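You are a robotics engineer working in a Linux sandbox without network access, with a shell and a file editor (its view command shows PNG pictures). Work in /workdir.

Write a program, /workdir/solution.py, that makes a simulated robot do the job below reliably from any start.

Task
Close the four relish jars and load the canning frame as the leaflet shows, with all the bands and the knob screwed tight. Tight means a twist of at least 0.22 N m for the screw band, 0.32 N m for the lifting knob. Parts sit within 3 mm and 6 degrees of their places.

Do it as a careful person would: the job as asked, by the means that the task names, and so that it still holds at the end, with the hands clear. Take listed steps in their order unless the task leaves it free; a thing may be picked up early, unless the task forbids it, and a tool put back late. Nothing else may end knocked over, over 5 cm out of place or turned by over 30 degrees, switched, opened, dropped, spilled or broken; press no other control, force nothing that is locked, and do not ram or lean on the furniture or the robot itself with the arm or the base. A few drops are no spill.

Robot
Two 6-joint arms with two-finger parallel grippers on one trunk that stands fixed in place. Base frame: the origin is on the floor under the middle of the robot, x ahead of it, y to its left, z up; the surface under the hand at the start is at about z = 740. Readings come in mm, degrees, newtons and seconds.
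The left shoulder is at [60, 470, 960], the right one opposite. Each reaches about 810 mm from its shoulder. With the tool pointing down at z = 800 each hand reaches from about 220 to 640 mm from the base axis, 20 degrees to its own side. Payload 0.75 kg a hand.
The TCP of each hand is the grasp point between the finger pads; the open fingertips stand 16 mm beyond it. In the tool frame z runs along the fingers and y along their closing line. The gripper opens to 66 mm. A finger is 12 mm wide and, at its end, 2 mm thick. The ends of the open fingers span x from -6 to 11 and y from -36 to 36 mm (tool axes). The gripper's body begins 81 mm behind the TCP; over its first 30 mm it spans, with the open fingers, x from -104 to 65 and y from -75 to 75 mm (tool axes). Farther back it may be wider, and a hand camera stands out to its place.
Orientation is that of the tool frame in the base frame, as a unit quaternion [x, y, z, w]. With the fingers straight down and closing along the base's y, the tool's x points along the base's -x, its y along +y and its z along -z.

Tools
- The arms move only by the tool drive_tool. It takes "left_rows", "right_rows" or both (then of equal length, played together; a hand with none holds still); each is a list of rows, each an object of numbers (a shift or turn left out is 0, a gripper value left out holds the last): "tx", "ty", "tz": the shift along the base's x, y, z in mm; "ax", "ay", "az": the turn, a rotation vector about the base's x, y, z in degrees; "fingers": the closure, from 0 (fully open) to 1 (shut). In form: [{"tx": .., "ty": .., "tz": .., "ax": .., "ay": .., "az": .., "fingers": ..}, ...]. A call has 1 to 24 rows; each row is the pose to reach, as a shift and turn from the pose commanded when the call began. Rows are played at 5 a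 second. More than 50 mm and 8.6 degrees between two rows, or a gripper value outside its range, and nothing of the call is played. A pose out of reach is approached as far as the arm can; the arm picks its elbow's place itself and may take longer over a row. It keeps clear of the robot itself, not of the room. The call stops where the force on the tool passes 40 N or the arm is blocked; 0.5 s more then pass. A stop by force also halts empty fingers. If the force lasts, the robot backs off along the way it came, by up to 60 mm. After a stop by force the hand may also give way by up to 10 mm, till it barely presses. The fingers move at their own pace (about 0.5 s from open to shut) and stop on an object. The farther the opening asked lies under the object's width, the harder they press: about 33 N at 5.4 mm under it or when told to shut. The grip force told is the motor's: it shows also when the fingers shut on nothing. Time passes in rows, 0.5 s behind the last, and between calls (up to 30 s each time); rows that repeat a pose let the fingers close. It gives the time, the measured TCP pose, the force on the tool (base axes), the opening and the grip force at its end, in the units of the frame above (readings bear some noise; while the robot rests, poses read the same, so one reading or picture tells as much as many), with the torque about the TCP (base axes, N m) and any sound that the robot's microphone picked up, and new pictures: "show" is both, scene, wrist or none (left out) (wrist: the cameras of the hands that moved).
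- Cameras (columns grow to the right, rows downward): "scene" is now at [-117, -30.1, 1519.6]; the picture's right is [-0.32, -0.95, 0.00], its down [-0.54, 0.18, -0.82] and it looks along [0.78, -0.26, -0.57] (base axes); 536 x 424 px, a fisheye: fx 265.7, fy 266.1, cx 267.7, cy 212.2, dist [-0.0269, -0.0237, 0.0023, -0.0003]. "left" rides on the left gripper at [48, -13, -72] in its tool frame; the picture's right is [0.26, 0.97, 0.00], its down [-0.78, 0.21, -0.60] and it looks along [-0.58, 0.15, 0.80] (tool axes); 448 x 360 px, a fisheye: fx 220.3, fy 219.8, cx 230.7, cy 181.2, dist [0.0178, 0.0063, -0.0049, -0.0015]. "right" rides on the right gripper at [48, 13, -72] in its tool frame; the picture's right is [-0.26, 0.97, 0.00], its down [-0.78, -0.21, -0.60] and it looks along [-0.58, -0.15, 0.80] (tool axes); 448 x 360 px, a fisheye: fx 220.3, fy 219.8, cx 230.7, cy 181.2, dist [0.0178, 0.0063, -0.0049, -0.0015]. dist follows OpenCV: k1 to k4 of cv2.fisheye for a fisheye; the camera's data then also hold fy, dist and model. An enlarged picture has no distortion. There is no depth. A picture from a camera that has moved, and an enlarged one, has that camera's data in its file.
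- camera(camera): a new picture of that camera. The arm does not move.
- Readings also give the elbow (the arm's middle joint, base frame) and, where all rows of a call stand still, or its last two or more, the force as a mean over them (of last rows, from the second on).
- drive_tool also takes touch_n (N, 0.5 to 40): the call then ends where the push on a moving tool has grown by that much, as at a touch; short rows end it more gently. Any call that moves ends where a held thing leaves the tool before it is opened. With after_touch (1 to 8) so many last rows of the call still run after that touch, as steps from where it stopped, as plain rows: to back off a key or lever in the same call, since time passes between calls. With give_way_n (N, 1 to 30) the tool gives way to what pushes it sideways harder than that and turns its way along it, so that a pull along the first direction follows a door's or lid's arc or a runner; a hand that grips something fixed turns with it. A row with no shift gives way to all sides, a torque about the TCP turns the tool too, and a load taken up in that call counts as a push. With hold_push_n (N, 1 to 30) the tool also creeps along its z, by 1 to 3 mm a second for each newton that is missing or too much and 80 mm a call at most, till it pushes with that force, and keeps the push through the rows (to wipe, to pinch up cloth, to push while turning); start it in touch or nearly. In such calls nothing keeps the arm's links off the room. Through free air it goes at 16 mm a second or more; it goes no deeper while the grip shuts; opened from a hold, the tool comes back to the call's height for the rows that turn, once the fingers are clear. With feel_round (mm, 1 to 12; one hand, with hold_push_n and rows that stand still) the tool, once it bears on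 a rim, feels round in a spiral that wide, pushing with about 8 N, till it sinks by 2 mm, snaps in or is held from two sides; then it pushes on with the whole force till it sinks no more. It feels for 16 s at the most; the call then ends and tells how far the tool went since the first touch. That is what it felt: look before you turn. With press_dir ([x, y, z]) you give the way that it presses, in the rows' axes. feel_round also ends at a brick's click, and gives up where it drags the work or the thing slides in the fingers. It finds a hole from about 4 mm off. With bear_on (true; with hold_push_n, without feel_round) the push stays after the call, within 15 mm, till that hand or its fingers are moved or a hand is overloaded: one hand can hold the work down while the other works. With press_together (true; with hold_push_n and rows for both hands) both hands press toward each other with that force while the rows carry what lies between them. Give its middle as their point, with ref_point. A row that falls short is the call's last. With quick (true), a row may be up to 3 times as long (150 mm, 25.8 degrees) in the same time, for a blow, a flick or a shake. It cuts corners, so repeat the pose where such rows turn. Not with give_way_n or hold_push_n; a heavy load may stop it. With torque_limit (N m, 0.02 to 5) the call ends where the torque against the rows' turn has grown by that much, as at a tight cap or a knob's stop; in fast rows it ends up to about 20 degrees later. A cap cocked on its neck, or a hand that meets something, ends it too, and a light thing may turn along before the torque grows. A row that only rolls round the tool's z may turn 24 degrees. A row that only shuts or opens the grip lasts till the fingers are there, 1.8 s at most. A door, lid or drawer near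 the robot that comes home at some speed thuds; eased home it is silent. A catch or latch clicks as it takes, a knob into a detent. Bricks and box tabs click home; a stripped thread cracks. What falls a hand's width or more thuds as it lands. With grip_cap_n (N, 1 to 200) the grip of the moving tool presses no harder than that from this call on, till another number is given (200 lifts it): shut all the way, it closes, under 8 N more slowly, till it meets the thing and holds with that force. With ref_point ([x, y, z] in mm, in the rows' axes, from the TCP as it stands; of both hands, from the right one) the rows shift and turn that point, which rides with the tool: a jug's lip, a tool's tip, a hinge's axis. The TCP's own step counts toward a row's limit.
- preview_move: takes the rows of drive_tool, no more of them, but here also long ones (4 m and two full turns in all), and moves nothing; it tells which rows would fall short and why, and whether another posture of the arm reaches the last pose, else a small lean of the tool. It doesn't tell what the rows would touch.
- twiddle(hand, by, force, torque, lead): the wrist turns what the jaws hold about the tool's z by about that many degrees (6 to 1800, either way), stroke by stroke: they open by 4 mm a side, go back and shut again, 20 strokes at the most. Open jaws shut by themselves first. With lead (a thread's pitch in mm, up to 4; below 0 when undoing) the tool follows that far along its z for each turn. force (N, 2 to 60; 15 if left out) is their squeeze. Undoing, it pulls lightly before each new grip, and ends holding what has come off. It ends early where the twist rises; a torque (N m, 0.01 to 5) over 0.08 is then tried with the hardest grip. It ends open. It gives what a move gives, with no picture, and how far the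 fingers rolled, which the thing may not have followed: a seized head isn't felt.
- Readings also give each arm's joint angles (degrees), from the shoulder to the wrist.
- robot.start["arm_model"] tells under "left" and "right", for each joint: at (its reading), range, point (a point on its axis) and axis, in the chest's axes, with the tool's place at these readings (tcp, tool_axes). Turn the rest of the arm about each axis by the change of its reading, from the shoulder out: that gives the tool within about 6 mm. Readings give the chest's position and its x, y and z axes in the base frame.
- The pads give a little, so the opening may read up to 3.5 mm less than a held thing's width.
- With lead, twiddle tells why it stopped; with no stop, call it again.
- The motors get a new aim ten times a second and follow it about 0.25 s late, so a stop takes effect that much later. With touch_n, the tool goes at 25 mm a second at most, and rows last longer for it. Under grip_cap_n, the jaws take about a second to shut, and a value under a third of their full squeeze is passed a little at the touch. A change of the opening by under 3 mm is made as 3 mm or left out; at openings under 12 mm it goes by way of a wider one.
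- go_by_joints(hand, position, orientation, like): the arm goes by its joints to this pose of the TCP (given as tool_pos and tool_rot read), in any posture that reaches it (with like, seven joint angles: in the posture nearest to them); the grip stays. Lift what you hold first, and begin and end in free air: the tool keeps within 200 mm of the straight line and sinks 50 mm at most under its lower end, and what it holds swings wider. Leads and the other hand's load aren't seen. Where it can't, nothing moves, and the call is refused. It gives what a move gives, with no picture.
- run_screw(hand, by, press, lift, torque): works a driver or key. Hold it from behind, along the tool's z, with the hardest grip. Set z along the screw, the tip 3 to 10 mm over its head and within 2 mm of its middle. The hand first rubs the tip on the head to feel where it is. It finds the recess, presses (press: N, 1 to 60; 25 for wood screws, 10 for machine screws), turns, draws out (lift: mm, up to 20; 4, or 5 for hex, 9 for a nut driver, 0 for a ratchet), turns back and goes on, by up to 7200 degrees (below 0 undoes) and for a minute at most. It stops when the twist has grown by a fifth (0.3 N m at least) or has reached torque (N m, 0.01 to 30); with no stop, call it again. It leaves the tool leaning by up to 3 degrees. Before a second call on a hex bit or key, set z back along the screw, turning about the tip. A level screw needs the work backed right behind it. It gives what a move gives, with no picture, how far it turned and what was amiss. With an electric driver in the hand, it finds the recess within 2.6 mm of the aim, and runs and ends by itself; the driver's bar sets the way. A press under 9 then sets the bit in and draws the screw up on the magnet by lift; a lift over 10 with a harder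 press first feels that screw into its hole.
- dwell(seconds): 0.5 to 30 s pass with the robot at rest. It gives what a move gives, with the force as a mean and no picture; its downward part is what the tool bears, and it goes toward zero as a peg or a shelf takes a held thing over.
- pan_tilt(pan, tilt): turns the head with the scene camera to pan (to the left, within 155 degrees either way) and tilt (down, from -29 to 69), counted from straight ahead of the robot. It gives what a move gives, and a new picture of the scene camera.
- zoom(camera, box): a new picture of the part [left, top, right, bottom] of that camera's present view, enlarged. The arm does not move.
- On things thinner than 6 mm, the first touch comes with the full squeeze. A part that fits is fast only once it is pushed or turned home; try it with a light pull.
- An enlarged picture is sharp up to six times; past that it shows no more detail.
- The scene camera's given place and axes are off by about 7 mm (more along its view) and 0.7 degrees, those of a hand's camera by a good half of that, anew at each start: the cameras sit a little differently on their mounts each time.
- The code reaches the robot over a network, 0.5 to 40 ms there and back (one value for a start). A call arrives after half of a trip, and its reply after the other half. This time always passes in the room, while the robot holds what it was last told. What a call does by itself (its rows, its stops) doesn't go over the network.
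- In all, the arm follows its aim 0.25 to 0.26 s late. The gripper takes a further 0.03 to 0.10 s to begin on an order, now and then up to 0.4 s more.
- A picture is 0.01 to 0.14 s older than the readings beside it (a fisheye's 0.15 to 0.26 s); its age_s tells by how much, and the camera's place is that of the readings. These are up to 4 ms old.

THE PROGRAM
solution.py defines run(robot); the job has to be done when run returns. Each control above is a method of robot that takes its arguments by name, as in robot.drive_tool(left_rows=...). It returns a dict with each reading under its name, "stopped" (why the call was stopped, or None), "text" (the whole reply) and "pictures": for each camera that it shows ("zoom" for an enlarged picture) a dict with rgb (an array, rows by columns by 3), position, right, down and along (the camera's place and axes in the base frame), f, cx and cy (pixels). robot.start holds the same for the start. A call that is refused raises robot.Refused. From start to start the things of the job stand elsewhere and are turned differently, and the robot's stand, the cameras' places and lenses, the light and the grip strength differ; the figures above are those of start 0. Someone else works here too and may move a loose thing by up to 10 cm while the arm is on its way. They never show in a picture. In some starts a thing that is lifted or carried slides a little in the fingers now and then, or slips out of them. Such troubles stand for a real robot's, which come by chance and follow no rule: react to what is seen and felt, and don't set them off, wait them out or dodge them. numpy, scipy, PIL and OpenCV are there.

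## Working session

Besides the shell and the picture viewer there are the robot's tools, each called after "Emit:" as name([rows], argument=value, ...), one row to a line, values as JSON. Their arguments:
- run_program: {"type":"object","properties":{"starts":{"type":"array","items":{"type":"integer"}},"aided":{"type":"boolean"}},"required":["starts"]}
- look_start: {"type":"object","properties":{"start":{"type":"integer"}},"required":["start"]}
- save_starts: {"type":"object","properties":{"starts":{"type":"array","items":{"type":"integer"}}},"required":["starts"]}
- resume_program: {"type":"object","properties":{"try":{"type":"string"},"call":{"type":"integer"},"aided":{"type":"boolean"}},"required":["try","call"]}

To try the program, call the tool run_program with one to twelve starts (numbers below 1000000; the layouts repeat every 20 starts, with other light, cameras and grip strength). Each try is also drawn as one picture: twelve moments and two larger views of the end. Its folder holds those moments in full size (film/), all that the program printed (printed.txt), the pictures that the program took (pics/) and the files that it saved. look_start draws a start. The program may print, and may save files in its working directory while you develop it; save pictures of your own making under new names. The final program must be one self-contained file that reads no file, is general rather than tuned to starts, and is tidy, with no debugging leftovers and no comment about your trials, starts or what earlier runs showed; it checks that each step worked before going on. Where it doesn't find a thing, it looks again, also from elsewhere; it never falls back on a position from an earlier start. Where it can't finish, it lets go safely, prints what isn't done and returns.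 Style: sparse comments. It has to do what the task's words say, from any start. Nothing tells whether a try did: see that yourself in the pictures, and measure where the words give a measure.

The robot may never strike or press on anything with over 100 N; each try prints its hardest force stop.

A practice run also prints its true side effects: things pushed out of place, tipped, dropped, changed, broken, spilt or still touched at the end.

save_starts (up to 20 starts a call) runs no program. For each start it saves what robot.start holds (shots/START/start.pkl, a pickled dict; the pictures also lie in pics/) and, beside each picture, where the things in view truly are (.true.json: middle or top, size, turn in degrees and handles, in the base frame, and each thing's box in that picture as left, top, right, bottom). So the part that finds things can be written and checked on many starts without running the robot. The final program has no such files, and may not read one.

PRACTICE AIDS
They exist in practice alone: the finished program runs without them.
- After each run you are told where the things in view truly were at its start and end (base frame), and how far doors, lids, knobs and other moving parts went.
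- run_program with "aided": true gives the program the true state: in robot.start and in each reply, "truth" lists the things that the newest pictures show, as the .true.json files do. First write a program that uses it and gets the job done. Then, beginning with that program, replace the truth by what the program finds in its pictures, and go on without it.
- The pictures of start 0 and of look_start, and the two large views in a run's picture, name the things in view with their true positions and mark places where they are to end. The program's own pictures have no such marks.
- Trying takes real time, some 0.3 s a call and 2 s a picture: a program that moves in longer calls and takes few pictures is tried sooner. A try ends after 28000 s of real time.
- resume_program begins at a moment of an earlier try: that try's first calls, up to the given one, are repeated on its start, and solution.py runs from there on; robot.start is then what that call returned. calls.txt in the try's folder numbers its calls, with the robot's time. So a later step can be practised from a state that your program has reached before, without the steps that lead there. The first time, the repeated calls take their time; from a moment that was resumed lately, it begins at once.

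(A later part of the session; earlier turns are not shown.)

```bash
cd /workdir && cat src/a_geom.py src/b_shapes.py
```

```text
from contextlib import suppress
from functools import lru_cache
from itertools import islice
from typing import NamedTuple

import cv2
import numpy as np
from numpy.linalg import inv
from scipy.optimize import least_squares
from scipy.spatial.transform import Rotation

TABLE = 740.0
UP = np.array([0.0, 0.0, 1.0])


# ---------------------------------------------------------------- geometry

def rot(vector):
    return cv2.Rodrigues(np.radians(np.array(vector, float)))[0]


def rotvec(R):
    return np.degrees(Rotation.from_matrix(R).as_rotvec())


def frame(p=(0, 0, 0), R=None):
    T = np.eye(4)
    T[:3, 3] = p
    if R is not None:
        T[:3, :3] = R
    return T


def standing(x, y, z=TABLE, yaw=0.0):
    return frame((x, y, z), rot((0, 0, yaw)))


def up(T, height):
    return frame(T[:3, 3] + height * UP, T[:3, :3])


def apply(T, P):
    return np.asarray(P, float) @ T[:3, :3].T + T[:3, 3]


def unit(v):
    return v / np.maximum(np.linalg.norm(v, axis=-1, keepdims=True), 1e-9)


def norm(v):
    return float(np.linalg.norm(v))


def nudged(T, step):
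    """The frame shifted (mm) and turned about its origin (degrees), in outer axes."""
    return frame(T[:3, 3] + step[:3], rot(step[3:]) @ T[:3, :3])


def offset(T, origin):
    return np.r_[T[:3, 3] - origin[:3, 3], rotvec(T[:3, :3] @ origin[:3, :3].T)]


def yaw_of(T):
    return float(np.degrees(np.arctan2(T[1, 0] - T[0, 1], T[0, 0] + T[1, 1])))


def upright(T, z):
    return standing(T[0, 3], T[1, 3], z, yaw_of(T))


def tilt_of(T):
    return float(np.degrees(np.arccos(np.clip(T[2, 2], -1, 1))))


def wrap(angle, period=360.0):
    return (angle + period / 2) % period - period / 2


def bearing(v):
    return float(np.degrees(np.arctan2(v[1], v[0])))


def heading(angle):
    return np.array([np.cos(np.radians(angle)), np.sin(np.radians(angle)), 0.0])


def line(start, end, shift, turn):
    """Poses from just after start up to end, in steps no longer than these."""
    way = offset(end, start)
    n = int(max(1, np.ceil(norm(way[:3]) / shift), np.ceil(norm(way[3:]) / turn)))
    return [nudged(start, way * k / n) for k in range(1, n + 1)]


def pointing(facing, lean=0.0, roll=0.0):
    """The tool's axes: fingers down, leaning toward that bearing, and rolled about themselves."""
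    return rot((0, 0, facing)) @ rot((0, 180 - lean, 0)) @ rot((0, 0, roll))


def camera_pose(picture):
    axes = np.array([picture["right"], picture["down"], picture["along"]]).T
    return frame(picture["position"], Rotation.from_matrix(axes).as_matrix())

# ---------------------------------------------------------------- the parts' shapes

GROUND, METAL, FLANK, GLASS, BLUE, YELLOW, RED, WHITE, GOLD, BLACK, SHADE, WOOD, MIRROR = range(13)
COLOURS = np.array([(1, 1, 1), (1.2, 1.1, 1.08), (.9, .85, .85), (1.12, 1.25, 1.18), (.35, .48, .8), (1.35, 1.1, .3),
                    (1.35, .45, .35), (1.9, 1.8, 1.7), (1.15, .88, .35), (.33, .3, .3), (.5, .5, .48), (1.2, .85, .55),
                    (.6, .6, .6)])


def circle(r, z, x=0.0, y=0.0, n=72):
    a = (np.arange(n) + .5) * 2 * np.pi / n
    c, s = np.cos(a), np.sin(a)
    return np.c_[x + r * c, y + r * s, np.full(n, z)], np.c_[-s, c, 0 * a]


def segment(a, b, n):
    a, b = np.array(a, float), np.array(b, float)
    return a + np.outer((np.arange(n) + .5) / n, b - a), np.tile(unit(b - a), (n, 1))


def flanks(eye, r, z0, z1, n):
    """The two outlines of an upright cylinder as seen from the eye."""
    spread = np.degrees(np.arccos(min(1.0, r / max(norm(eye[:2]), 1e-6))))
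    sides = [r * heading(bearing(eye) + s * spread) for s in (-1, 1)]
    return [segment(p + z0 * UP, p + z1 * UP, n) for p in sides]


def fourfold(curves):
    turns = [rot((0, 0, 90 * k)).T for k in range(4)]
    return [(P @ R, D @ R) for R in turns for P, D in curves]


class Shape:
    """Edges and materials of a part; its origin is the middle of its underside."""
    GRAIN = 0.2

    def __init__(self, radius, height, sections, curves, cylinders=(), solid=None):
        self.radius, self.height, self.cylinders, self.solid = radius, height, cylinders, solid
        self.curves = curves
        self.grid = np.zeros((int(height / self.GRAIN) + 3, int(radius / self.GRAIN) + 3), np.uint8)
        for material, outline in sections:
            if len(outline) == 4 and np.isscalar(outline[0]):
                r0, r1, z0, z1 = outline
                outline = [(r0, z0), (r1, z0), (r1, z1), (r0, z1)]
            corners = np.round((np.array(outline) / self.GRAIN + (0, 1)) * 16).astype(np.int32)
            cv2.fillPoly(self.grid, [corners], material, shift=4)

    def edges(self, eye):
        curves = self.curves + [c for wall in self.cylinders for c in flanks(eye, *wall)]
        return np.vstack([c[0] for c in curves]), np.vstack([c[1] for c in curves])

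    def material(self, P):
        rows = np.clip(P[..., 2] / self.GRAIN + 1.5, 0, self.grid.shape[0] - 1).astype(int)
        cols = np.minimum(np.hypot(P[..., 0], P[..., 1]) / self.GRAIN + .5, self.grid.shape[1] - 1).astype(int)
        found = self.grid[rows, cols]
        if self.solid:
            found = np.maximum(found, self.solid(P[..., 0], np.abs(P[..., 1]), P[..., 2]))
        return found


def square(half, z, n=24):
    return fourfold([segment((half, -half, z), (half, half, z), n)])


def hub(r, z0, z1):
    return [(FLANK, (4.7, r, z0, z1)), (METAL, [(4.7, z1), (r, z1), (7, z1 - 3)]),
            (SHADE, [(0, z0), (5.4, z0), (5.4, z1 - 1.2), (4.6, z1 - .5), (4.1, z1 - 1.2), (4.1, z0 + 1), (0, z0 + 1)])]


def base_solid(x, y, z):
    out = np.maximum(np.abs(x), y)
    return BLUE * ((out < 85) & (z > 0) & (z < 15.5) & ((z < 4) | (out > 82)))


def plate_solid(x, y, z):
    inset = np.minimum(81 - np.maximum(np.abs(x), y), np.hypot(np.abs(x) - PITCH, y - PITCH) - 28.8)
    return np.where(inset < 30 - z, FLANK, METAL) * ((inset > 0) & (z > 28) & (z < 30) & (np.hypot(x, y) > 4.6))


def cross_solid(x, y, z):
    inset = np.minimum(83.3 - np.maximum(np.abs(x), y), 8 - np.minimum(np.abs(x), y))
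    return np.where(inset < 3 - z, FLANK, METAL) * ((inset > 0) & (z > 0) & (z < 3) & (np.hypot(x, y) > 5))


def rails_solid(x, y, z):
    return WOOD * ((np.abs(np.abs(x) - 11) < 3) & (y < 144) & (z > 0) & (z < 8))


def leaflet_solid(x, y, z):
    return WHITE * ((np.abs(x - z / 6 - 2) < 2) & (y < 214) & (z > 0) & (z < 300))


def finger_shape(gap):
    """Both fingers, with the origin between their tips."""
    tip = np.array([(-2, 0, 0), (8.5, 0, 0), (8.5, .1, 0), (-2, .1, 0)])
    root = np.array([(-13.5, 2.9, -36), (19.1, 2.9, -36), (16.2, 13.9, -36), (-13.5, 13.9, -36)])

    def solid(x, y, z):
        t = -z / 36
        across = (y - gap / 2 - 2.9 * t) / (.1 + 10.9 * np.maximum(t, 0))
        return BLACK * ((t > 0) & (t < 1.6) & (across > 0) & (across < 1) & (x > -2 - 11.5 * t)
                        & (x < 8.5 + (10.6 - 2.9 * across) * t))

    curves = []
    for mirror in ((1, 1, 1), (1, -1, 1)):
        a, b = ((P + (0, gap / 2, 0)) * mirror for P in (tip, root))
        curves += [segment(a[k], b[k], 20) for k in range(4)] + [segment(a[k], a[k + 1], 6) for k in (0, 2)]
    return Shape(80, 1, [], curves, solid=solid)


PITCH = 41.0
SQUARE = ("base", "plate", "cross")
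SHAPES = {
    "base": Shape(121, 118, [(MIRROR, [(0, 4), (4, 4), (4, 116), (3, 118), (0, 118)]),
                             (METAL, [(0, 115), (3, 118), (0, 118)])],
                  square(85, 0, 40) + square(85, 15.5, 40) + fourfold([segment((85, 85, 0), (85, 85, 15.5), 3)])
                  + [circle(3, 118, n=12)], [(4, 30, 115, 14)], base_solid),
    "plate": Shape(115, 50, hub(9.9, 30, 50), square(81, 28) + square(81, 30)
                   + [circle(r, 49.7, n=30) for r in (4.7, 9.8)]
                   + fourfold([circle(28.8, z, PITCH, PITCH, 36) for z in (28, 30)]),
                   [(9.9, 30, 50, 6)], plate_solid),
    "jar": Shape(29, 75, [(GLASS, [(0, 0), (28.2, 0), (28.2, 54.3), (23.7, 65), (23.7, 71.4), (19.3, 71.4),
                                   (19.3, 75), (17.05, 75), (17.05, 50), (0, 50)]),
                          (YELLOW, (27.2, 28.2, 4, 52.5)), (SHADE, (17.05, 17.65, 66.2, 74.4)),
                          (YELLOW, (0, 17.75, 40, 66.2))],
                 [circle(*c) for c in ((28.2, 4), (28.2, 52.5), (28.2, 54.3), (23.7, 71.4), (17.05, 74.4),
                                       (16.9, 66.2), (19.3, 74.4))], [(28.2, 6, 52.5, 14), (23.7, 65, 71.4, 3)]),
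    "ring": Shape(24, 4, [(RED, (19.7, 23.6, 0, 4))], [circle(r, z) for r in (19.7, 23.6) for z in (.4, 3.6)]),
    "lid": Shape(24, 12, [(WHITE, [(0, 0), (16, 0), (16, 6.5), (23.4, 6.5), (23.4, 11.5), (22.7, 12), (0, 12)])],
                 [circle(23.4, 6.5), circle(23.4, 11.5)], [(23.4, 6.5, 11.5, 3)]),
    "band": Shape(28, 19, [(GOLD, [(24, 0), (26.8, 0), (26.8, 18.4), (26.3, 19), (17.85, 19), (17.85, 16.5),
                                   (24, 16.5)]), (SHADE, (0, 23.8, 0, .5))],
                  [circle(*c) for c in ((26.8, .2), (26.8, 18.4), (17.85, 18.6), (17.85, 16.5))],
                  [(26.8, 0, 18.4, 8)]),
    "cross": Shape(90, 18, hub(12, 0, 18),
                   fourfold([segment((14, y, z), (83.3, y, z), 14) for y in (-8, 8) for z in (0, 3)]
                            + [segment((83.3, -8, z), (83.3, 8, z), 4) for z in (0, 3)])
                   + [circle(r, 17.7, n=40) for r in (4.7, 11.9)], [(12, 4, 17, 6)], cross_solid),
    "knob": Shape(20, 24, [(BLACK, [(0, 0), (9.5, 0), (9.5, 12), (18.2, 12), (18.2, 19.5), (14.8, 24), (0, 24)])],
                  [circle(9.5, 0, n=40), circle(18.2, 12), circle(18.2, 19.5), circle(14.8, 24)],
                  [(18.2, 12, 19.5, 5), (9.5, 0, 12, 4)]),
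    "rails": Shape(145, 8, [], [segment((x, -144, z), (x, 144, z), 60) for x in (-14, -8, 8, 14) for z in (0, 8)]
                   + [segment((x - 3, y, 8), (x + 3, y, 8), 10) for x in (-11, 11) for y in (-144, 144)],
                   solid=rails_solid),
    "leaflet": Shape(215, 60, [], [segment((0, -214, 0), (0, 214, 0), 30)]
                     + [segment((0, y, 0), (10, y, 60), 20) for y in (-214, 214)], solid=leaflet_solid),
}


# ---------------------------------------------------------------- keeping clear

class Bulk:
    """The room a thing takes: upright tubes (r0, r1, z0, z1) and boxes (two corners)."""

    def __init__(self, tubes=(), boxes=()):
        self.tubes, self.boxes = tubes, np.array(boxes, float).reshape(-1, 2, 3)
        self.radius = max([t[1] for t in tubes] + [norm(np.abs(b[:, :2]).max(0)) for b in self.boxes])
        rims = [circle(r, z, n=int(r) + 6)[0] for _, r, *heights in tubes for z in heights]
        self.points = np.vstack(rims + [lattice(*b, 12) for b in self.boxes if self.radius < 150] + [(0, 0, 0)])

    def distance(self, P, enough):
        """The least signed distance of the points, given as three rows, unless that is more than enough."""
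        low, high = P.min(1) - max(enough, 0), P.max(1) + max(enough, 0)
        gaps = [np.maximum(a[:, None] - P, P - b[:, None]) for a, b in self.boxes if (a < high).all() and (b > low).all()]
        for r0, r1, z0, z1 in self.tubes:
            if z1 > low[2]:
                r = np.sqrt(P[0] ** 2 + P[1] ** 2)
                gaps.append(np.array([np.maximum(r - r1, r0 - r if r0 else -r1), np.maximum(z0 - P[2], P[2] - z1)]))
        for gap in gaps:
            deepest = gap.max(0).min()
            enough = min(enough, deepest if deepest < 0 else np.sqrt(np.square(np.maximum(gap, 0)).sum(0).min()))
        return float(enough)


def lattice(low, high, step):
    ticks = [np.linspace(a, b, int(np.ceil((b - a) / step)) + 1) for a, b in zip(low, high)]
    return np.stack(np.meshgrid(*ticks), -1).reshape(-1, 3)


@lru_cache(maxsize=None)
def hand_points(opening):
    """Points on the fingers, the camera and the gripper's body, in the tool's frame."""
    depth = (-81, -45, -20, 16)
    fingers = []
    for z in np.linspace(-81, 16, 21):
        x0, x1, y0, y1 = (np.interp(z, depth, v) for v in ((-32, -28, -14, -2.5), (32, 29, 19, 9), (3, 3, 2.5, 0),
                                                           (36, 23, 14, 1.5)))
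        fingers.append(lattice((x0, y0, z), (x1, y1, z), 8) + (0, opening / 2, 0))
    fingers = np.vstack(fingers)
    return np.vstack([fingers, fingers * (1, -1, 1), lattice((32, -32, -81), (66, 32, -62), 10),
                      lattice((-38, -76, -81), (38, 76, -81), 10), lattice((-106, -28, -81), (-38, 28, -81), 10),
                      lattice((-40, -76, -115), (66, 76, -115), 30), lattice((-122, -28, -145), (-122, 28, -100), 30),
                      lattice((-40, -40, -230), (40, 40, -160), 80)])


def furniture(right, left):
    """The rails, the wall, and the leaflet that leans on it between these two edges."""
    return Bulk([], [[(x - 3, -144, 0), (x + 3, 144, 8)] for x in (-11, 11)] + [[(366, -1500, 0), (600, 1500, 900)]]
                + [[(294 + z / 6.5, right, z), (400, left, z + 52)] for z in range(0, 300, 50)])


# The rails are the landmark of the table: its top, the leaflet and the wall are given from their middle.
TOP = np.array([(-80, -630), (370, 470)])
BULKS = {
    "base": Bulk([(0, 4.1, 0, 118)], [[(-85, -85, 0), (85, 85, 15.5)]]),
    "plate": Bulk([(0, 9.9, 30, 50)], [[(-81, -81, 0), (81, 81, 30)]]),
    "jar": Bulk([(0, 28.2, 0, 57), (0, 23.7, 57, 75)]),
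    "ring": Bulk([(19.7, 23.6, 0, 4)]),
    "lid": Bulk([(0, 16.5, 0, 6), (0, 23.4, 6, 12)]),
    "band": Bulk([(0, 26.8, 0, 19)]),
    "cross": Bulk([(0, 12, 0, 18)], [[(-83.3, -8, 0), (83.3, 8, 3)], [(-8, -83.3, 0), (8, 83.3, 3)]]),
    "knob": Bulk([(0, 9.5, 0, 12), (0, 18.2, 12, 24)]),
    "rails": furniture(-400, 220),
}


def clearance(P, parts, enough=40.0):
    """How far these points stay from the parts, up to a distance that is enough."""
    P = np.ascontiguousarray(P.T)
    low, high = P[:2].min(1), P[:2].max(1)
    middles = np.reshape([part.at[:2] for part in parts], (-1, 2))
    for part, away in zip(parts, np.linalg.norm(np.clip(middles, low, high) - middles, axis=1)):
        if away < part.bulk.radius + enough + 20:
            enough = part.bulk.distance(part.pose[:3, :3].T @ (P - part.at[:, None]), enough)
    return enough
```

```bash
cd /workdir && cat src/c_vision.py src/d_arm.py
```

```text
# ---------------------------------------------------------------- fitting shapes to pictures

class Part:
    def __init__(self, kind, pose, shape=None):
        self.kind, self.pose = kind, pose
        self.shape, self.bulk = shape or SHAPES[kind], BULKS.get(kind)
        self.level, self.on, self.done = TABLE, None, False

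    @property
    def at(self):
        return self.pose[:3, 3]

    @property
    def bearers(self):
        """The part itself and all that it rests on."""
        return [self] + (self.on.bearers if self.on else [])


class View:
    """A picture, scaled so that the table is neutral grey, and the camera's pose."""

    def __init__(self, picture, grey=None):
        self.rgb = cv2.GaussianBlur(picture["rgb"].astype(np.float32), (0, 0), .7)
        if grey is not None:
            self.rgb /= np.float32(grey)
        self.size = np.array(self.rgb.shape[1::-1])
        self.focal = np.array([picture["f"], picture.get("fy", picture["f"])])
        self.centre = np.array([picture["cx"], picture["cy"]])
        self.dist = picture.get("dist")
        self.pose = camera_pose(picture)
        blank = np.pad(picture["rgb"].max(2) <= 6, 1, constant_values=True).astype(np.uint8)
        patches = cv2.connectedComponents(blank)[1]
        self.clear = cv2.erode(np.uint8(patches != patches[0, 0]), np.ones((5, 5), np.uint8))[1:-1, 1:-1].copy()

    @property
    def eye(self):
        return self.pose[:3, 3]

    def pixels(self, P):
        P = (P - self.eye) @ self.pose[:3, :3]
        if self.dist is None:
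            scale = 1 / np.maximum(P[..., 2], 1e-3)
        else:
            r = np.maximum(np.hypot(P[..., 0], P[..., 1]), 1e-6)
            t = np.minimum(np.arctan2(r, P[..., 2]), 1.5)
            scale = t * np.polyval(np.r_[self.dist[::-1], 1], t * t) / r
        return P[..., :2] * scale[..., None] * self.focal + self.centre

    def box(self, point, radius):
        half = int(np.clip(radius / norm(point - self.eye) * self.focal[0], 30, 150))
        middle = np.clip(self.pixels(np.array(point, float)), half, self.size - half).astype(int)
        return [*(middle - half).tolist(), *(middle + half).tolist()]

    def sample(self, uv, image=None):
        uv = np.clip(uv, -9, 9999).astype(np.float32)
        return cv2.remap(self.rgb if image is None else image, uv[..., 0], uv[..., 1], cv2.INTER_LINEAR)

    def faces(self, part):
        r, h = part.shape.radius * .7, part.shape.height
        P = apply(part.pose, [(0, 0, 0), (0, 0, h), (r, 0, h), (-r, 0, h), (0, r, h), (0, -r, h)])
        return bool(self.shows(self.pixels(P)[None]).any())

    def hide(self, corners):
        """Leaves out what lies behind the hull of these points."""
        t = np.linspace(0, 1, 7)[:, None, None, None]
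        uv = self.pixels((corners[:, None] * t + corners * (1 - t)).reshape(-1, 3))
        cv2.fillConvexPoly(self.clear, cv2.convexHull(np.clip(uv, -3000, 3000).astype(np.int32)), 0)

    def shows(self, uv):
        return self.sample(uv.reshape(-1, uv.shape[-2], 2), self.clear).reshape(uv.shape[:-1]) > 0


def first_hits(eye, P, parts):
    """Material, owner and depth beyond P of what the rays from the eye through P meet."""
    rays = unit(P - eye)
    material, owner, depth = np.zeros(len(P), int), np.full(len(P), -1), np.full(len(P), 1e3)
    for k, part in enumerate(parts):
        shape = part.shape
        to_middle = apply(part.pose, (0, 0, shape.height / 2)) - P
        reach, abreast = np.hypot(shape.radius, shape.height / 2), np.sum(to_middle * rays, 1)
        near = np.flatnonzero((np.linalg.norm(np.cross(to_middle, rays), axis=1) < reach) & (abreast < reach + 90))
        if not len(near):
            continue
        depths = np.c_[abreast[near, None] + np.arange(-reach, reach, 1.4), np.tile(np.arange(-10, 10, .5), (len(near), 1))]
        start, way = apply(inv(part.pose), P[near]), rays[near] @ part.pose[:3, :3]
        met = shape.material(start[:, None] + way[:, None] * depths[..., None])
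        depths[(met == 0) | (depths < -np.linalg.norm(P[near] - eye, axis=1)[:, None])] = 1e3
        first = np.arange(len(near)), depths.argmin(1)
        nearer = depths[first] < depth[near]
        i = near[nearer]
        material[i], owner[i], depth[i] = met[first][nearer], k, depths[first][nearer]
    return material, owner, depth


class Outline:
    """The edge points of a part that a view should show, and the colour step at each."""

    def __init__(self, view, part, others=(), every=1):
        self.view, self.part = view, part
        parts = [part] + [p for p in others if p is not part]
        local, along = part.shape.edges(apply(inv(part.pose), view.eye))
        shown = np.flatnonzero(view.shows(view.pixels(apply(part.pose, local))[None])[0])[::every]
        local, along = local[shown], along[shown]
        P = apply(part.pose, local)
        side = unit(np.cross(P - view.eye, along @ part.pose[:3, :3].T))
        (m0, o0, d0), (m1, o1, d1) = (first_hits(view.eye, P + s * .4 * side, parts) for s in (1, -1))
        keep = (np.where(d0 < d1, o0, o1) == 0) & (np.minimum(d0, d1) < 4) & (np.maximum(d0, d1) > -1) & (m0 != m1)
        step = (COLOURS[m0] - COLOURS[m1])[keep]
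        hue = step - step.mean(1, keepdims=True)
        tinted = np.linalg.norm(hue, axis=1) > .25
        step[tinted] = hue[tinted] + .15 * (step - hue)[tinted]
        self.cue = unit(step)
        self.either_way = np.isin(np.maximum(m0, m1)[keep], (METAL, FLANK, GLASS, MIRROR))
        self.cue[self.either_way] = 3 ** -.5
        self.local, self.along, self.side = local[keep], along[keep], side[keep] @ part.pose[:3, :3]

    def __len__(self):
        return len(self.local)

    def project(self):
        pose, view = self.part.pose, self.view
        P = apply(pose, self.local)
        uv = view.pixels(P)
        slope = np.stack([view.pixels(P + .1 * e) - uv for e in np.eye(3)], 2) * 10
        tangent = unit(np.einsum("nij,nj->ni", slope, self.along @ pose[:3, :3].T))
        normal = tangent[:, ::-1] * (1, -1)
        gain = np.einsum("ni,nij->nj", normal, slope)
        sign = np.sign(np.sum(gain * (self.side @ pose[:3, :3].T), 1))[:, None]
        return P, uv, normal * sign, gain * sign

    def strength(self, ahead, behind):
        rise = np.sum((ahead - behind) * self.cue[:, None], 2) / ((ahead + behind).mean(2) / 2 + .25)
        return np.where(self.either_way[:, None], np.abs(rise), rise)

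    def measure(self, span):
        """For each point, how many pixels off its edge lies, and how distinct it is."""
        P, uv, normal, gain = self.project()
        steps = np.arange(-span - 2, span + 3.)
        spots = uv[:, None] + normal[:, None] * steps[:, None]
        colours, shown = self.view.sample(spots), self.view.shows(spots)
        rise = np.sum((colours[:, 2:] - colours[:, :-2]) * self.cue[:, None], 2)
        rise /= colours.mean((1, 2))[:, None] + .25
        rise = np.where(self.either_way[:, None], np.abs(rise), rise) * shown[:, 1:-1]
        peak = (rise[:, 1:-1] >= rise[:, :-2]) & (rise[:, 1:-1] > rise[:, 2:])
        best = (rise[:, 1:-1] * peak * np.exp(-.5 * (steps[2:-2] / span) ** 2)).argmax(1)
        n = np.arange(len(P))
        a, b, c = (rise[n, best + k] for k in range(3))
        off = steps[best + 2] + np.clip(.5 * (c - a) / np.maximum(2 * b - a - c, 1e-6), -.5, .5)
        return P, gain, off, np.clip(b * peak[n, best] / .08 - .25, 0, 1)

    def support(self):
        """The share of the points that lie on an edge of the right kind."""
        if len(self) < 8:
            return 0.0
        _, _, off, clarity = self.measure(4)
        return float(np.mean(clarity * (np.abs(off) < 1.5)))

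    def scores(self, shifts, width):
        """Edge evidence for the part moved by each of the shifts."""
        P, _, normal, _ = self.project()
        uv = self.view.pixels(P[:, None] + shifts)
        image = cv2.GaussianBlur(self.view.rgb, (0, 0), .6 * width)
        ahead, behind = (self.view.sample(uv + s * width * normal[:, None], image) for s in (1, -1))
        return np.mean(np.tanh(self.strength(ahead, behind) / .25) * self.view.shows(uv), 0)


def square_grid(half, step):
    ticks = np.arange(-half, half + step / 2, step)
    x, y = np.meshgrid(ticks, ticks)
    return np.c_[x.ravel(), y.ravel(), np.zeros(x.size)]


def seek(views, parts, others, half):
    """The level shift, up to half either way, that lays the parts best on the pictures."""
    outlines = [o for o in (Outline(v, p, others) for v in views for p in parts if v.faces(p)) if len(o) > 8]
    if not outlines:
        return np.zeros(3)
    step = max(1.0, half / 14)
    shifts = square_grid(half, step)
    width = max(1.5, step * views[0].focal[0] / norm(parts[0].at - views[0].eye))
    scores = np.average([o.scores(shifts, width) for o in outlines], 0, [len(o) for o in outlines])
    return shifts[np.argmax(scores - .07 * np.linalg.norm(shifts, axis=1) / half)]


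def fit(views, loose, others=(), spans=(8, 6, 4, 3, 2, 2)):
    """Moves parts and views till the parts' edges lie on the pictures' edges.

    loose maps each to its prior: a pose and the spread of its six coordinates. A part takes along what it bears.
    Returns the outlines and the covariance that is left."""
    column = {thing: slice(6 * k, 6 * k + 6) for k, thing in enumerate(loose)}
    stiffness = np.concatenate([1 / np.square(np.array(spread, float)) for _, spread in loose.values()])
    priors = {thing: pose for thing, (pose, _) in loose.items()}
    parts = [p for p in loose if isinstance(p, Part)]
    scene = parts + [p for p in others if p not in loose]
    outlines, hessian = [], np.diag(stiffness)
    for turn, span in enumerate(spans):
        if turn in (0, len(spans) // 2):
            outlines = [Outline(v, p, scene) for v in views for p in parts if v.faces(p)]
            outlines = [o for o in outlines if len(o) > 5]
        if not outlines:
            break
        rows, offs, weights = [], [], []
        for o in outlines:
            P, gain, off, clarity = o.measure(span)
            row = np.zeros((len(P), len(stiffness)))
            for part in (p for p in o.part.bearers if p in loose):
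                row[:, column[part]] = np.c_[gain, np.radians(np.cross(P - part.at, gain))]
            if o.view in column:
                row[:, column[o.view]] = -np.c_[gain, np.radians(np.cross(P - o.view.eye, gain))]
            rows.append(row), offs.append(off), weights.append(clarity)
        A, off, clarity = np.vstack(rows), np.concatenate(offs), np.concatenate(weights)
        strayed = np.concatenate([offset(thing.pose, priors[thing]) for thing in loose])
        step = np.zeros(len(stiffness))
        for scale in np.array([.8, .5, .35, .3]) * span:
            w = clarity / (1 + ((off - A @ step) / scale) ** 2) ** 2 / max(1.0, span / 3) ** 2
            hessian = A.T @ (A * w[:, None]) + np.diag(stiffness)
            step = np.linalg.solve(hessian, A.T @ (w * off) - stiffness * strayed)
        for thing in loose:
            motion = nudged(thing.pose, step[column[thing]]) @ inv(thing.pose)
            thing.pose = motion @ thing.pose
            for rider in (p for p in parts if thing in p.bearers[1:]):
                rider.pose, priors[rider] = motion @ rider.pose, motion @ priors[rider]
    return outlines, inv(hessian)


def agreement(outlines, parts):
    """The share of the parts' edge points that the pictures bear out."""
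    own = [o for o in outlines if o.part in parts]
    return sum(o.support() * len(o) for o in own) / max(sum(len(o) for o in own), 25)


def resting(part, aside, rise):
    """The prior of a part whose place is known to within so much; only a loose ring may lie aslant."""
    if part.kind == "ring" and not part.on:
        return part.pose, (aside, aside, 3, 10, 10, .1)
    return upright(part.pose, part.level), (aside, aside, rise, rise / 4, rise / 4, 5)


def likely_places(views, kind, area):
    """Poses within an area at which the pictures most resemble a part, best first."""
    radius = SHAPES[kind].radius
    step, half = (2.0, 60) if radius < 50 else (4.0, 112)
    yaws = np.arange(-45, 45, 6) if kind in SQUARE else [0]
    shifts, found = square_grid(half, step), []
    for middle in lattice(*(np.c_[area + [[half], [-half]], [TABLE + 5 * (kind == "ring")] * 2]), 2 * half):
        view = min(views, key=lambda v: norm(v.pixels(middle) / v.size - .5))
        width = max(1.5, .8 * step * view.focal[0] / norm(middle - view.eye))
        for yaw in yaws:
            outline = Outline(view, Part(kind, standing(*middle, yaw)), every=4 if kind in SQUARE else 2)
            if len(outline) > 15:
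                scores = outline.scores(shifts, width).astype(np.float32)
                peaks = scores == cv2.dilate(scores.reshape(int(len(shifts) ** .5), -1), np.ones((7, 7))).ravel()
                found += [(scores[k], (*(middle + shifts[k]), yaw)) for k in np.argsort(-scores * peaks)[:8]]
    return (standing(*place) for _, place in sorted(found, reverse=True))


# ---------------------------------------------------------------- the arms

class Trouble(Exception):
    """A step did not come out as it should."""


class Arm:
    """One arm: its true kinematics, and moves that allow for sag and friction in the joints."""
    JOINTS = [0, 1, 3, 4, 5, 6]
    FRICTION = np.array([.14, 1.15, .35, .15, .2, .2])
    STIFFNESS = np.array([40, 55, 55, 6, 12, 6])
    FINGERTIPS = frame((0, 0, 16))
    FINGER = np.array([(-2.8, -.7, 16.8), (9.3, -.7, 16.8), (9.3, 1.2, 16.8), (-2.8, 1.2, 16.8),
                       (-28, 2, -55), (29, 2, -45), (26, 24, -45), (-28, 26, -55)])

    def __init__(self, robot, side):
        self.robot, self.side = robot, side
        self.sign = 1 if side == "left" else -1
        model, chest = robot.start["arm_model"][side], np.array(robot.start["chest position"])
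        self.q_model = np.array(model["at"])[self.JOINTS]
        self.pivots = np.array(model["point"])[self.JOINTS] + chest
        self.axes = unit(np.array(model["axis"])[self.JOINTS])
        self.tool = frame(model["tcp"] + chest, Rotation.from_matrix(np.array(model["tool_axes"]).T).as_matrix())
        self.shoulder = chest + (60, 470 * self.sign, 0)
        self.errors = np.zeros(15)
        self.read(robot.start)
        self.command, self.sense = self.reading, np.zeros(6)
        self.lens = View(robot.start["pictures"][side])
        self.mount = inv(self.reading) @ self.lens.pose
        self.grey, self.held, self.grip, self.parked = None, None, None, False
        self.expected, self.spread = np.zeros(15), np.r_[[2.5] * 6, 3, 3, 2, 4, 4, 4, .45, .45, .45]

    def chain(self, q):
        """The tool's pose at these joint angles, and its change per degree of each."""
        T, axes, points = np.eye(4), [], []
        for turn, axis, point in zip(q - self.q_model, self.axes, self.pivots):
            turn = rot(axis * turn)
            axes.append(T[:3, :3] @ axis), points.append(apply(T, point))
            T = T @ frame(point - turn @ point, turn)
        T = T @ self.tool
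        return T, np.c_[np.radians(np.cross(axes, T[:3, 3] - points)), axes].T

    def solve(self, T, q):
        for _ in range(40):
            now, slope = self.chain(q)
            miss = offset(T, now)
            if np.abs(miss).max() < 2e-3:
                return q
            step = np.linalg.solve(slope.T @ slope + 1e-4 * np.eye(6), slope.T @ miss)
            q = q + step * min(1, 12 / np.abs(step).max())
        raise Trouble("a pose is out of reach")

    def read(self, reply):
        value = lambda name: reply[f"{self.side}_{name}"]
        self.reading = frame(value("tool_pos"), Rotation.from_quat(value("tool_rot")).as_matrix())
        self.q = self.solve(self.reading, np.array(value("joint angles"))[self.JOINTS])
        self.gap, self.squeeze = value("finger_gap"), value("finger_force")
        self.force, self.moment = np.array(value("wrist_force")), np.array(value("moment"))
        self.pose = self.true_pose(self.q, self.errors)

    def true_pose(self, q, errors):
        return frame(errors[6:9]) @ self.chain(q + errors[:6])[0]

    def camera(self, q, mount, errors):
        slip = nudged(self.FINGERTIPS, errors[9:]) @ inv(self.FINGERTIPS)
        return self.true_pose(q, errors) @ slip @ mount

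    def picture(self, point=None, radius=0.0):
        """The hand camera's whole view, or an enlargement of what lies round a point."""
        if point is None:
            picture = self.robot.camera(camera=self.side)["pictures"][self.side]
        else:
            self.lens.pose = self.camera(self.q, self.mount, self.errors)
            picture = self.robot.zoom(camera=self.side, box=self.lens.box(point, radius))["pictures"]["zoom"]
        view = View(picture, self.grey)
        view.owner, view.q, view.mount = self, self.q, inv(self.reading) @ view.pose
        view.pose = self.camera(view.q, view.mount, self.errors)
        return view

    def hide_fingers(self, view, gap):
        hand = self.true_pose(view.q, self.errors)
        for side in (1, -1):
            view.hide(apply(hand, (self.FINGER + (0, gap / 2, 0)) * (1, side, 1)))
        return view

    def find_fingers(self, views):
        """Learns how the camera sits on the hand from where the open fingers show."""
        for view in views:
            view.rgb = view.rgb.mean(2, keepdims=True).repeat(3, 2) / np.float32(np.percentile(view.rgb, 75))
            view.pose = inv(self.FINGERTIPS) @ view.mount
        fingers = Part("fingers", np.eye(4), finger_shape(66))
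        for half, step, width in ((15, 1.5, 5), (3, .75, 2.5)):
            shifts = np.vstack([square_grid(half, step) + z * UP for z in np.arange(-half, half + .1, step)])
            scores = sum(Outline(view, fingers).scores(shifts, width) for view in views)
            fingers.pose = frame(fingers.at + shifts[scores.argmax()])
        outlines, _ = fit(views, {fingers: (np.eye(4), (5, 5, 5, .05, .05, .05))}, spans=(5, 4, 3, 3, 2, 2))
        note("fingers", -fingers.at, [round(o.support(), 2) for o in outlines])
        if outlines and max(o.support() for o in outlines) > .45:
            self.errors[9:12] = self.expected[9:12] = -fingers.at
            self.spread[9:12] = .4, .4, .5

    def joints_for(self, T, near):
        return self.solve(frame(-self.errors[6:9]) @ T, near + self.errors[:6]) - self.errors[:6]

    @property
    def tip(self):
        """The point that fine moves steer: the underside of what is held, or else between the fingertips."""
        return apply(self.grip, (0, 0, 29 * (self.held.kind == "plate"))) if self.held else self.FINGERTIPS[:3, 3]

    @property
    def at(self):
        return apply(self.pose, self.tip)

    def points(self, opening=None):
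        hand = hand_points(round(self.gap if opening is None else opening))
        return np.vstack([hand, apply(self.grip, BULKS[self.held.kind].points)]) if self.held else hand

    @property
    def q_command(self):
        return self.solve(self.command, self.q)

    def sag(self, T):
        return np.array([0, .0028 * norm((T[:3, 3] - self.shoulder)[:2]), .4, 0, 0, 0])

    def call(self, name, **arguments):
        try:
            reply = getattr(self.robot, name)(**arguments)
        except self.robot.Refused as refusal:
            raise Trouble(str(refusal))
        self.read(reply)
        return reply

    def jump(self, T):
        """Goes by the joints through free air; this also tells the commanded pose exactly."""
        self.call("go_by_joints", hand=self.side, position=T[:3, 3].tolist(),
                  orientation=Rotation.from_matrix(T[:3, :3]).as_quat().tolist())
        self.command, self.sense = T, np.zeros(6)

    def drive(self, commands, fingers=None, **options):
        """Plays commanded poses, one a row."""
        poses = []
        for T in commands:
            last = poses[-1] if poses else self.command
            rolls_only = norm((inv(last) @ T - np.eye(4))[:3, 2:]) < 1e-4
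            poses += line(last, T, 48, 23.5 if rolls_only else 8.4)
        for first in range(0, len(poses), 24):
            rows = [dict(zip(("tx", "ty", "tz", "ax", "ay", "az"), offset(T, self.command).tolist()))
                    for T in poses[first:first + 24]]
            if fingers is not None:
                rows[0]["fingers"] = float(fingers)
            reply = self.call("drive_tool", **{f"{self.side}_rows": rows}, **options)
            if reply["stopped"] or "out of reach" in reply["text"]:
                self.command, self.sense = self.reading, np.zeros(6)
                raise Trouble(reply["stopped"] or "a pose is out of reach")
            self.command = poses[first:first + 24][-1]
        return reply

    def follow(self, path, rest=1, **options):
        """Leads the true tool along these poses, each joint being pulled just past its friction."""
        q, commands = self.q, []
        for T in path:
            q, before = self.joints_for(T, q), q
            self.sense = np.where(np.abs(q - before) > .02, np.sign(q - before), self.sense)
            commands.append(self.chain(q - self.sag(T) + self.FRICTION * self.sense)[0])
        return self.drive(commands + commands[-1:] * rest, **options)

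    def angles(self, T):
        """The elbow-up posture for a pose: bearing, upper arm, elbow and the three wrist angles; and the stretch."""
        wrist = apply(T, (0, 0, -200)) - self.shoulder
        stretch, rise = norm(wrist), np.arctan2(norm(wrist[:2]), wrist[2])
        upper, fore = (np.arccos(np.clip((stretch ** 2 + a * a - b * b) / (2 * stretch * a), -1, 1))
                       for a, b in ((305.8, 300), (300, 305.8)))
        M = pointing(bearing(wrist), 180 - np.degrees(rise + fore)).T @ T[:3, :3]
        swing = np.arctan2(M[1, 2], M[0, 2])
        spin = np.arctan2(M[2, 1], -M[2, 0])
        bent = np.degrees([rise - upper, upper + fore, swing, np.arccos(np.clip(M[2, 2], -1, 1)), spin])
        return np.r_[bearing(wrist), bent], stretch

    def strain(self, T, slack=0):
        """How awkward a pose is; infinite where the arm can't work, or with slack, can't pass."""
        (_, _, _, swing, pitch, spin), stretch = self.angles(T)
        pitch, spin = pitch - self.errors[4], spin + self.sign * self.errors[5]
        if not (230 < stretch < 584 + 11 * slack and abs(swing) < 75 + 35 * slack and 14 - 6 * slack < pitch < 115
                and abs(spin) < 164 + 8 * slack):
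            return np.inf
        return (swing / 55) ** 2 + (spin / 150) ** 2 + max(0, 30 - pitch) ** 2 / 150 + max(0, stretch - 560) ** 2 / 400

    def drawn_in(self, T):
        """The pose, moved toward the shoulder as far as is needed to reach it."""
        wrist = apply(T, (0, 0, -200)) - self.shoulder
        excess = norm(wrist[:2]) - np.sqrt(max(590 ** 2 - wrist[2] ** 2, 1))
        return frame(-max(0, excess) * unit(wrist * (1, 1, 0))) @ T

    def path(self, start, end, pace):
        """A straight line on which a level load stays level; it turns the way round that the wrist allows."""
        turn = frame(R=end[:3, :3] @ start[:3, :3].T)
        tilt = rotvec(rot((0, 0, -yaw_of(turn))) @ turn[:3, :3])
        shift, paths = end[:3, 3] - start[:3, 3], []
        for yaw in yaw_of(turn), yaw_of(turn) - np.copysign(360, yaw_of(turn)):
            n = int(max(1, np.ceil(norm(shift) / pace), np.ceil(np.hypot(yaw, norm(tilt)) / 7.5)))
            turned = lambda t: rot((0, 0, t * yaw)) @ rot(t * tilt) @ start[:3, :3]
            paths.append([self.drawn_in(frame(start[:3, 3] + t * shift, turned(t))) for t in np.arange(1, n + 1) / n])
            if n < 3 or self.passes(paths[-1]):
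                return paths[-1]
        return paths[0]

    def passes(self, path):
        return all(self.strain(T, 1) < np.inf for T in path)

    def move(self, T, pace=25.0, **options):
        return self.follow(self.path(self.pose, T, pace), **options)

    def nudge(self, step, rows=1, **options):
        """Turns the joints by this much; those that are not to turn are eased so that they do not creep."""
        sense = np.sign(step) * (np.abs(step) > .02)
        q = self.q_command + .8 * self.FRICTION * (sense - self.sense)
        self.sense = sense
        return self.drive([self.chain(q + step * k / rows)[0] for k in range(1, rows + 1)], **options)

    def steps_for(self, down, aside):
        """The joint turns for a small move: the whole arm for its height, waist and wrist for its place."""
        slope = self.chain(self.q)[1]
        step = np.linalg.solve(slope.T @ slope + 1e-3 * np.eye(6), slope.T @ [0, 0, -down, 0, 0, 0])
        step[[0, 4]] += np.linalg.solve(slope[:2, [0, 4]], aside[:2])
        return step

    def settle(self, point, within=.4, height=2.0, tries=8):
        """Corrects the place of a tool that is nearly there."""
        for _ in range(tries):
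            miss = point - self.at
            if norm(miss[:2]) < within and abs(miss[2]) < height:
                break
            self.nudge(self.steps_for(-.7 * miss[2] * (abs(miss[2]) > height), .8 * miss))
        return norm((point - self.at)[:2])

    def lower(self, point, pace=3.0, press=4.0):
        """Goes down to a point in short corrected steps; tells whether it got there or bears on something."""
        behind = 0.0
        while self.at[2] > point[2] + .4:
            before, miss = self.at[2], point - self.at
            down = min(max(pace, -miss[2] / 2.5), -miss[2])
            self.nudge(self.steps_for(down, .7 * miss), rows=1 + int(down / 5))
            sunk = before - self.at[2]
            behind = max(0.0, behind + down - 1.5 * sunk)
            if behind > press and self.force[2] > 4.5 or behind > 18:
                return False
        return True

    def load(self, force, gain=.8, roll=0.0, level=0.0):
        """Comes nearer to feeling this force, by giving each joint its share of what is lacking.

        With level, the hand also gives way to tipping moments, so that both fingertips bear alike."""
        lack = self.force - force
        lack *= gain * min(1, 14 / max(norm(lack), 1))
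        tipping = (self.moment * 1e3 - np.cross(self.at - self.pose[:3, 3], self.force)) * (1, 1, 0)
        step = self.chain(self.q)[1].T @ np.r_[lack * (.6, .6, 1), level * np.radians(tipping)] / self.STIFFNESS
        self.drive([self.chain(self.q_command + step)[0] @ frame(R=rot((0, 0, roll)))])

    @property
    def twist(self):
        """The torque against a clockwise turn."""
        return float(-self.moment @ self.reading[:3, 2])

    def bear(self, newtons, tries=8):
        """Presses straight down with this force."""
        for _ in range(tries):
            if abs(self.force[2] - newtons) < 2.5 and norm(self.force[:2]) < 5:
                break
            self.load(newtons * UP)

    def held_down(self):
        """Whether what the fingers hold withstands a light pull."""
        start = self.at[2]
        for _ in range(5):
            self.load(-10 * UP)
            note("pull", self.at[2] - start, self.force)
            if self.at[2] > start + 4.5:
                return False
        return True

    def wiggle(self, radius):
        self.drive([frame(radius * heading(a)) @ self.command for a in range(0, 720, 45)] + [self.command])

    def set_fingers(self, opening, rows=3, **options):
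        self.nudge(np.zeros(6), rows, fingers=np.clip(1 - opening / 66, 0, 1), **options)

    def relax(self):
        """Takes all load off the joints where they stand."""
        self.jump(self.chain(self.q - self.sag(self.pose))[0])
```

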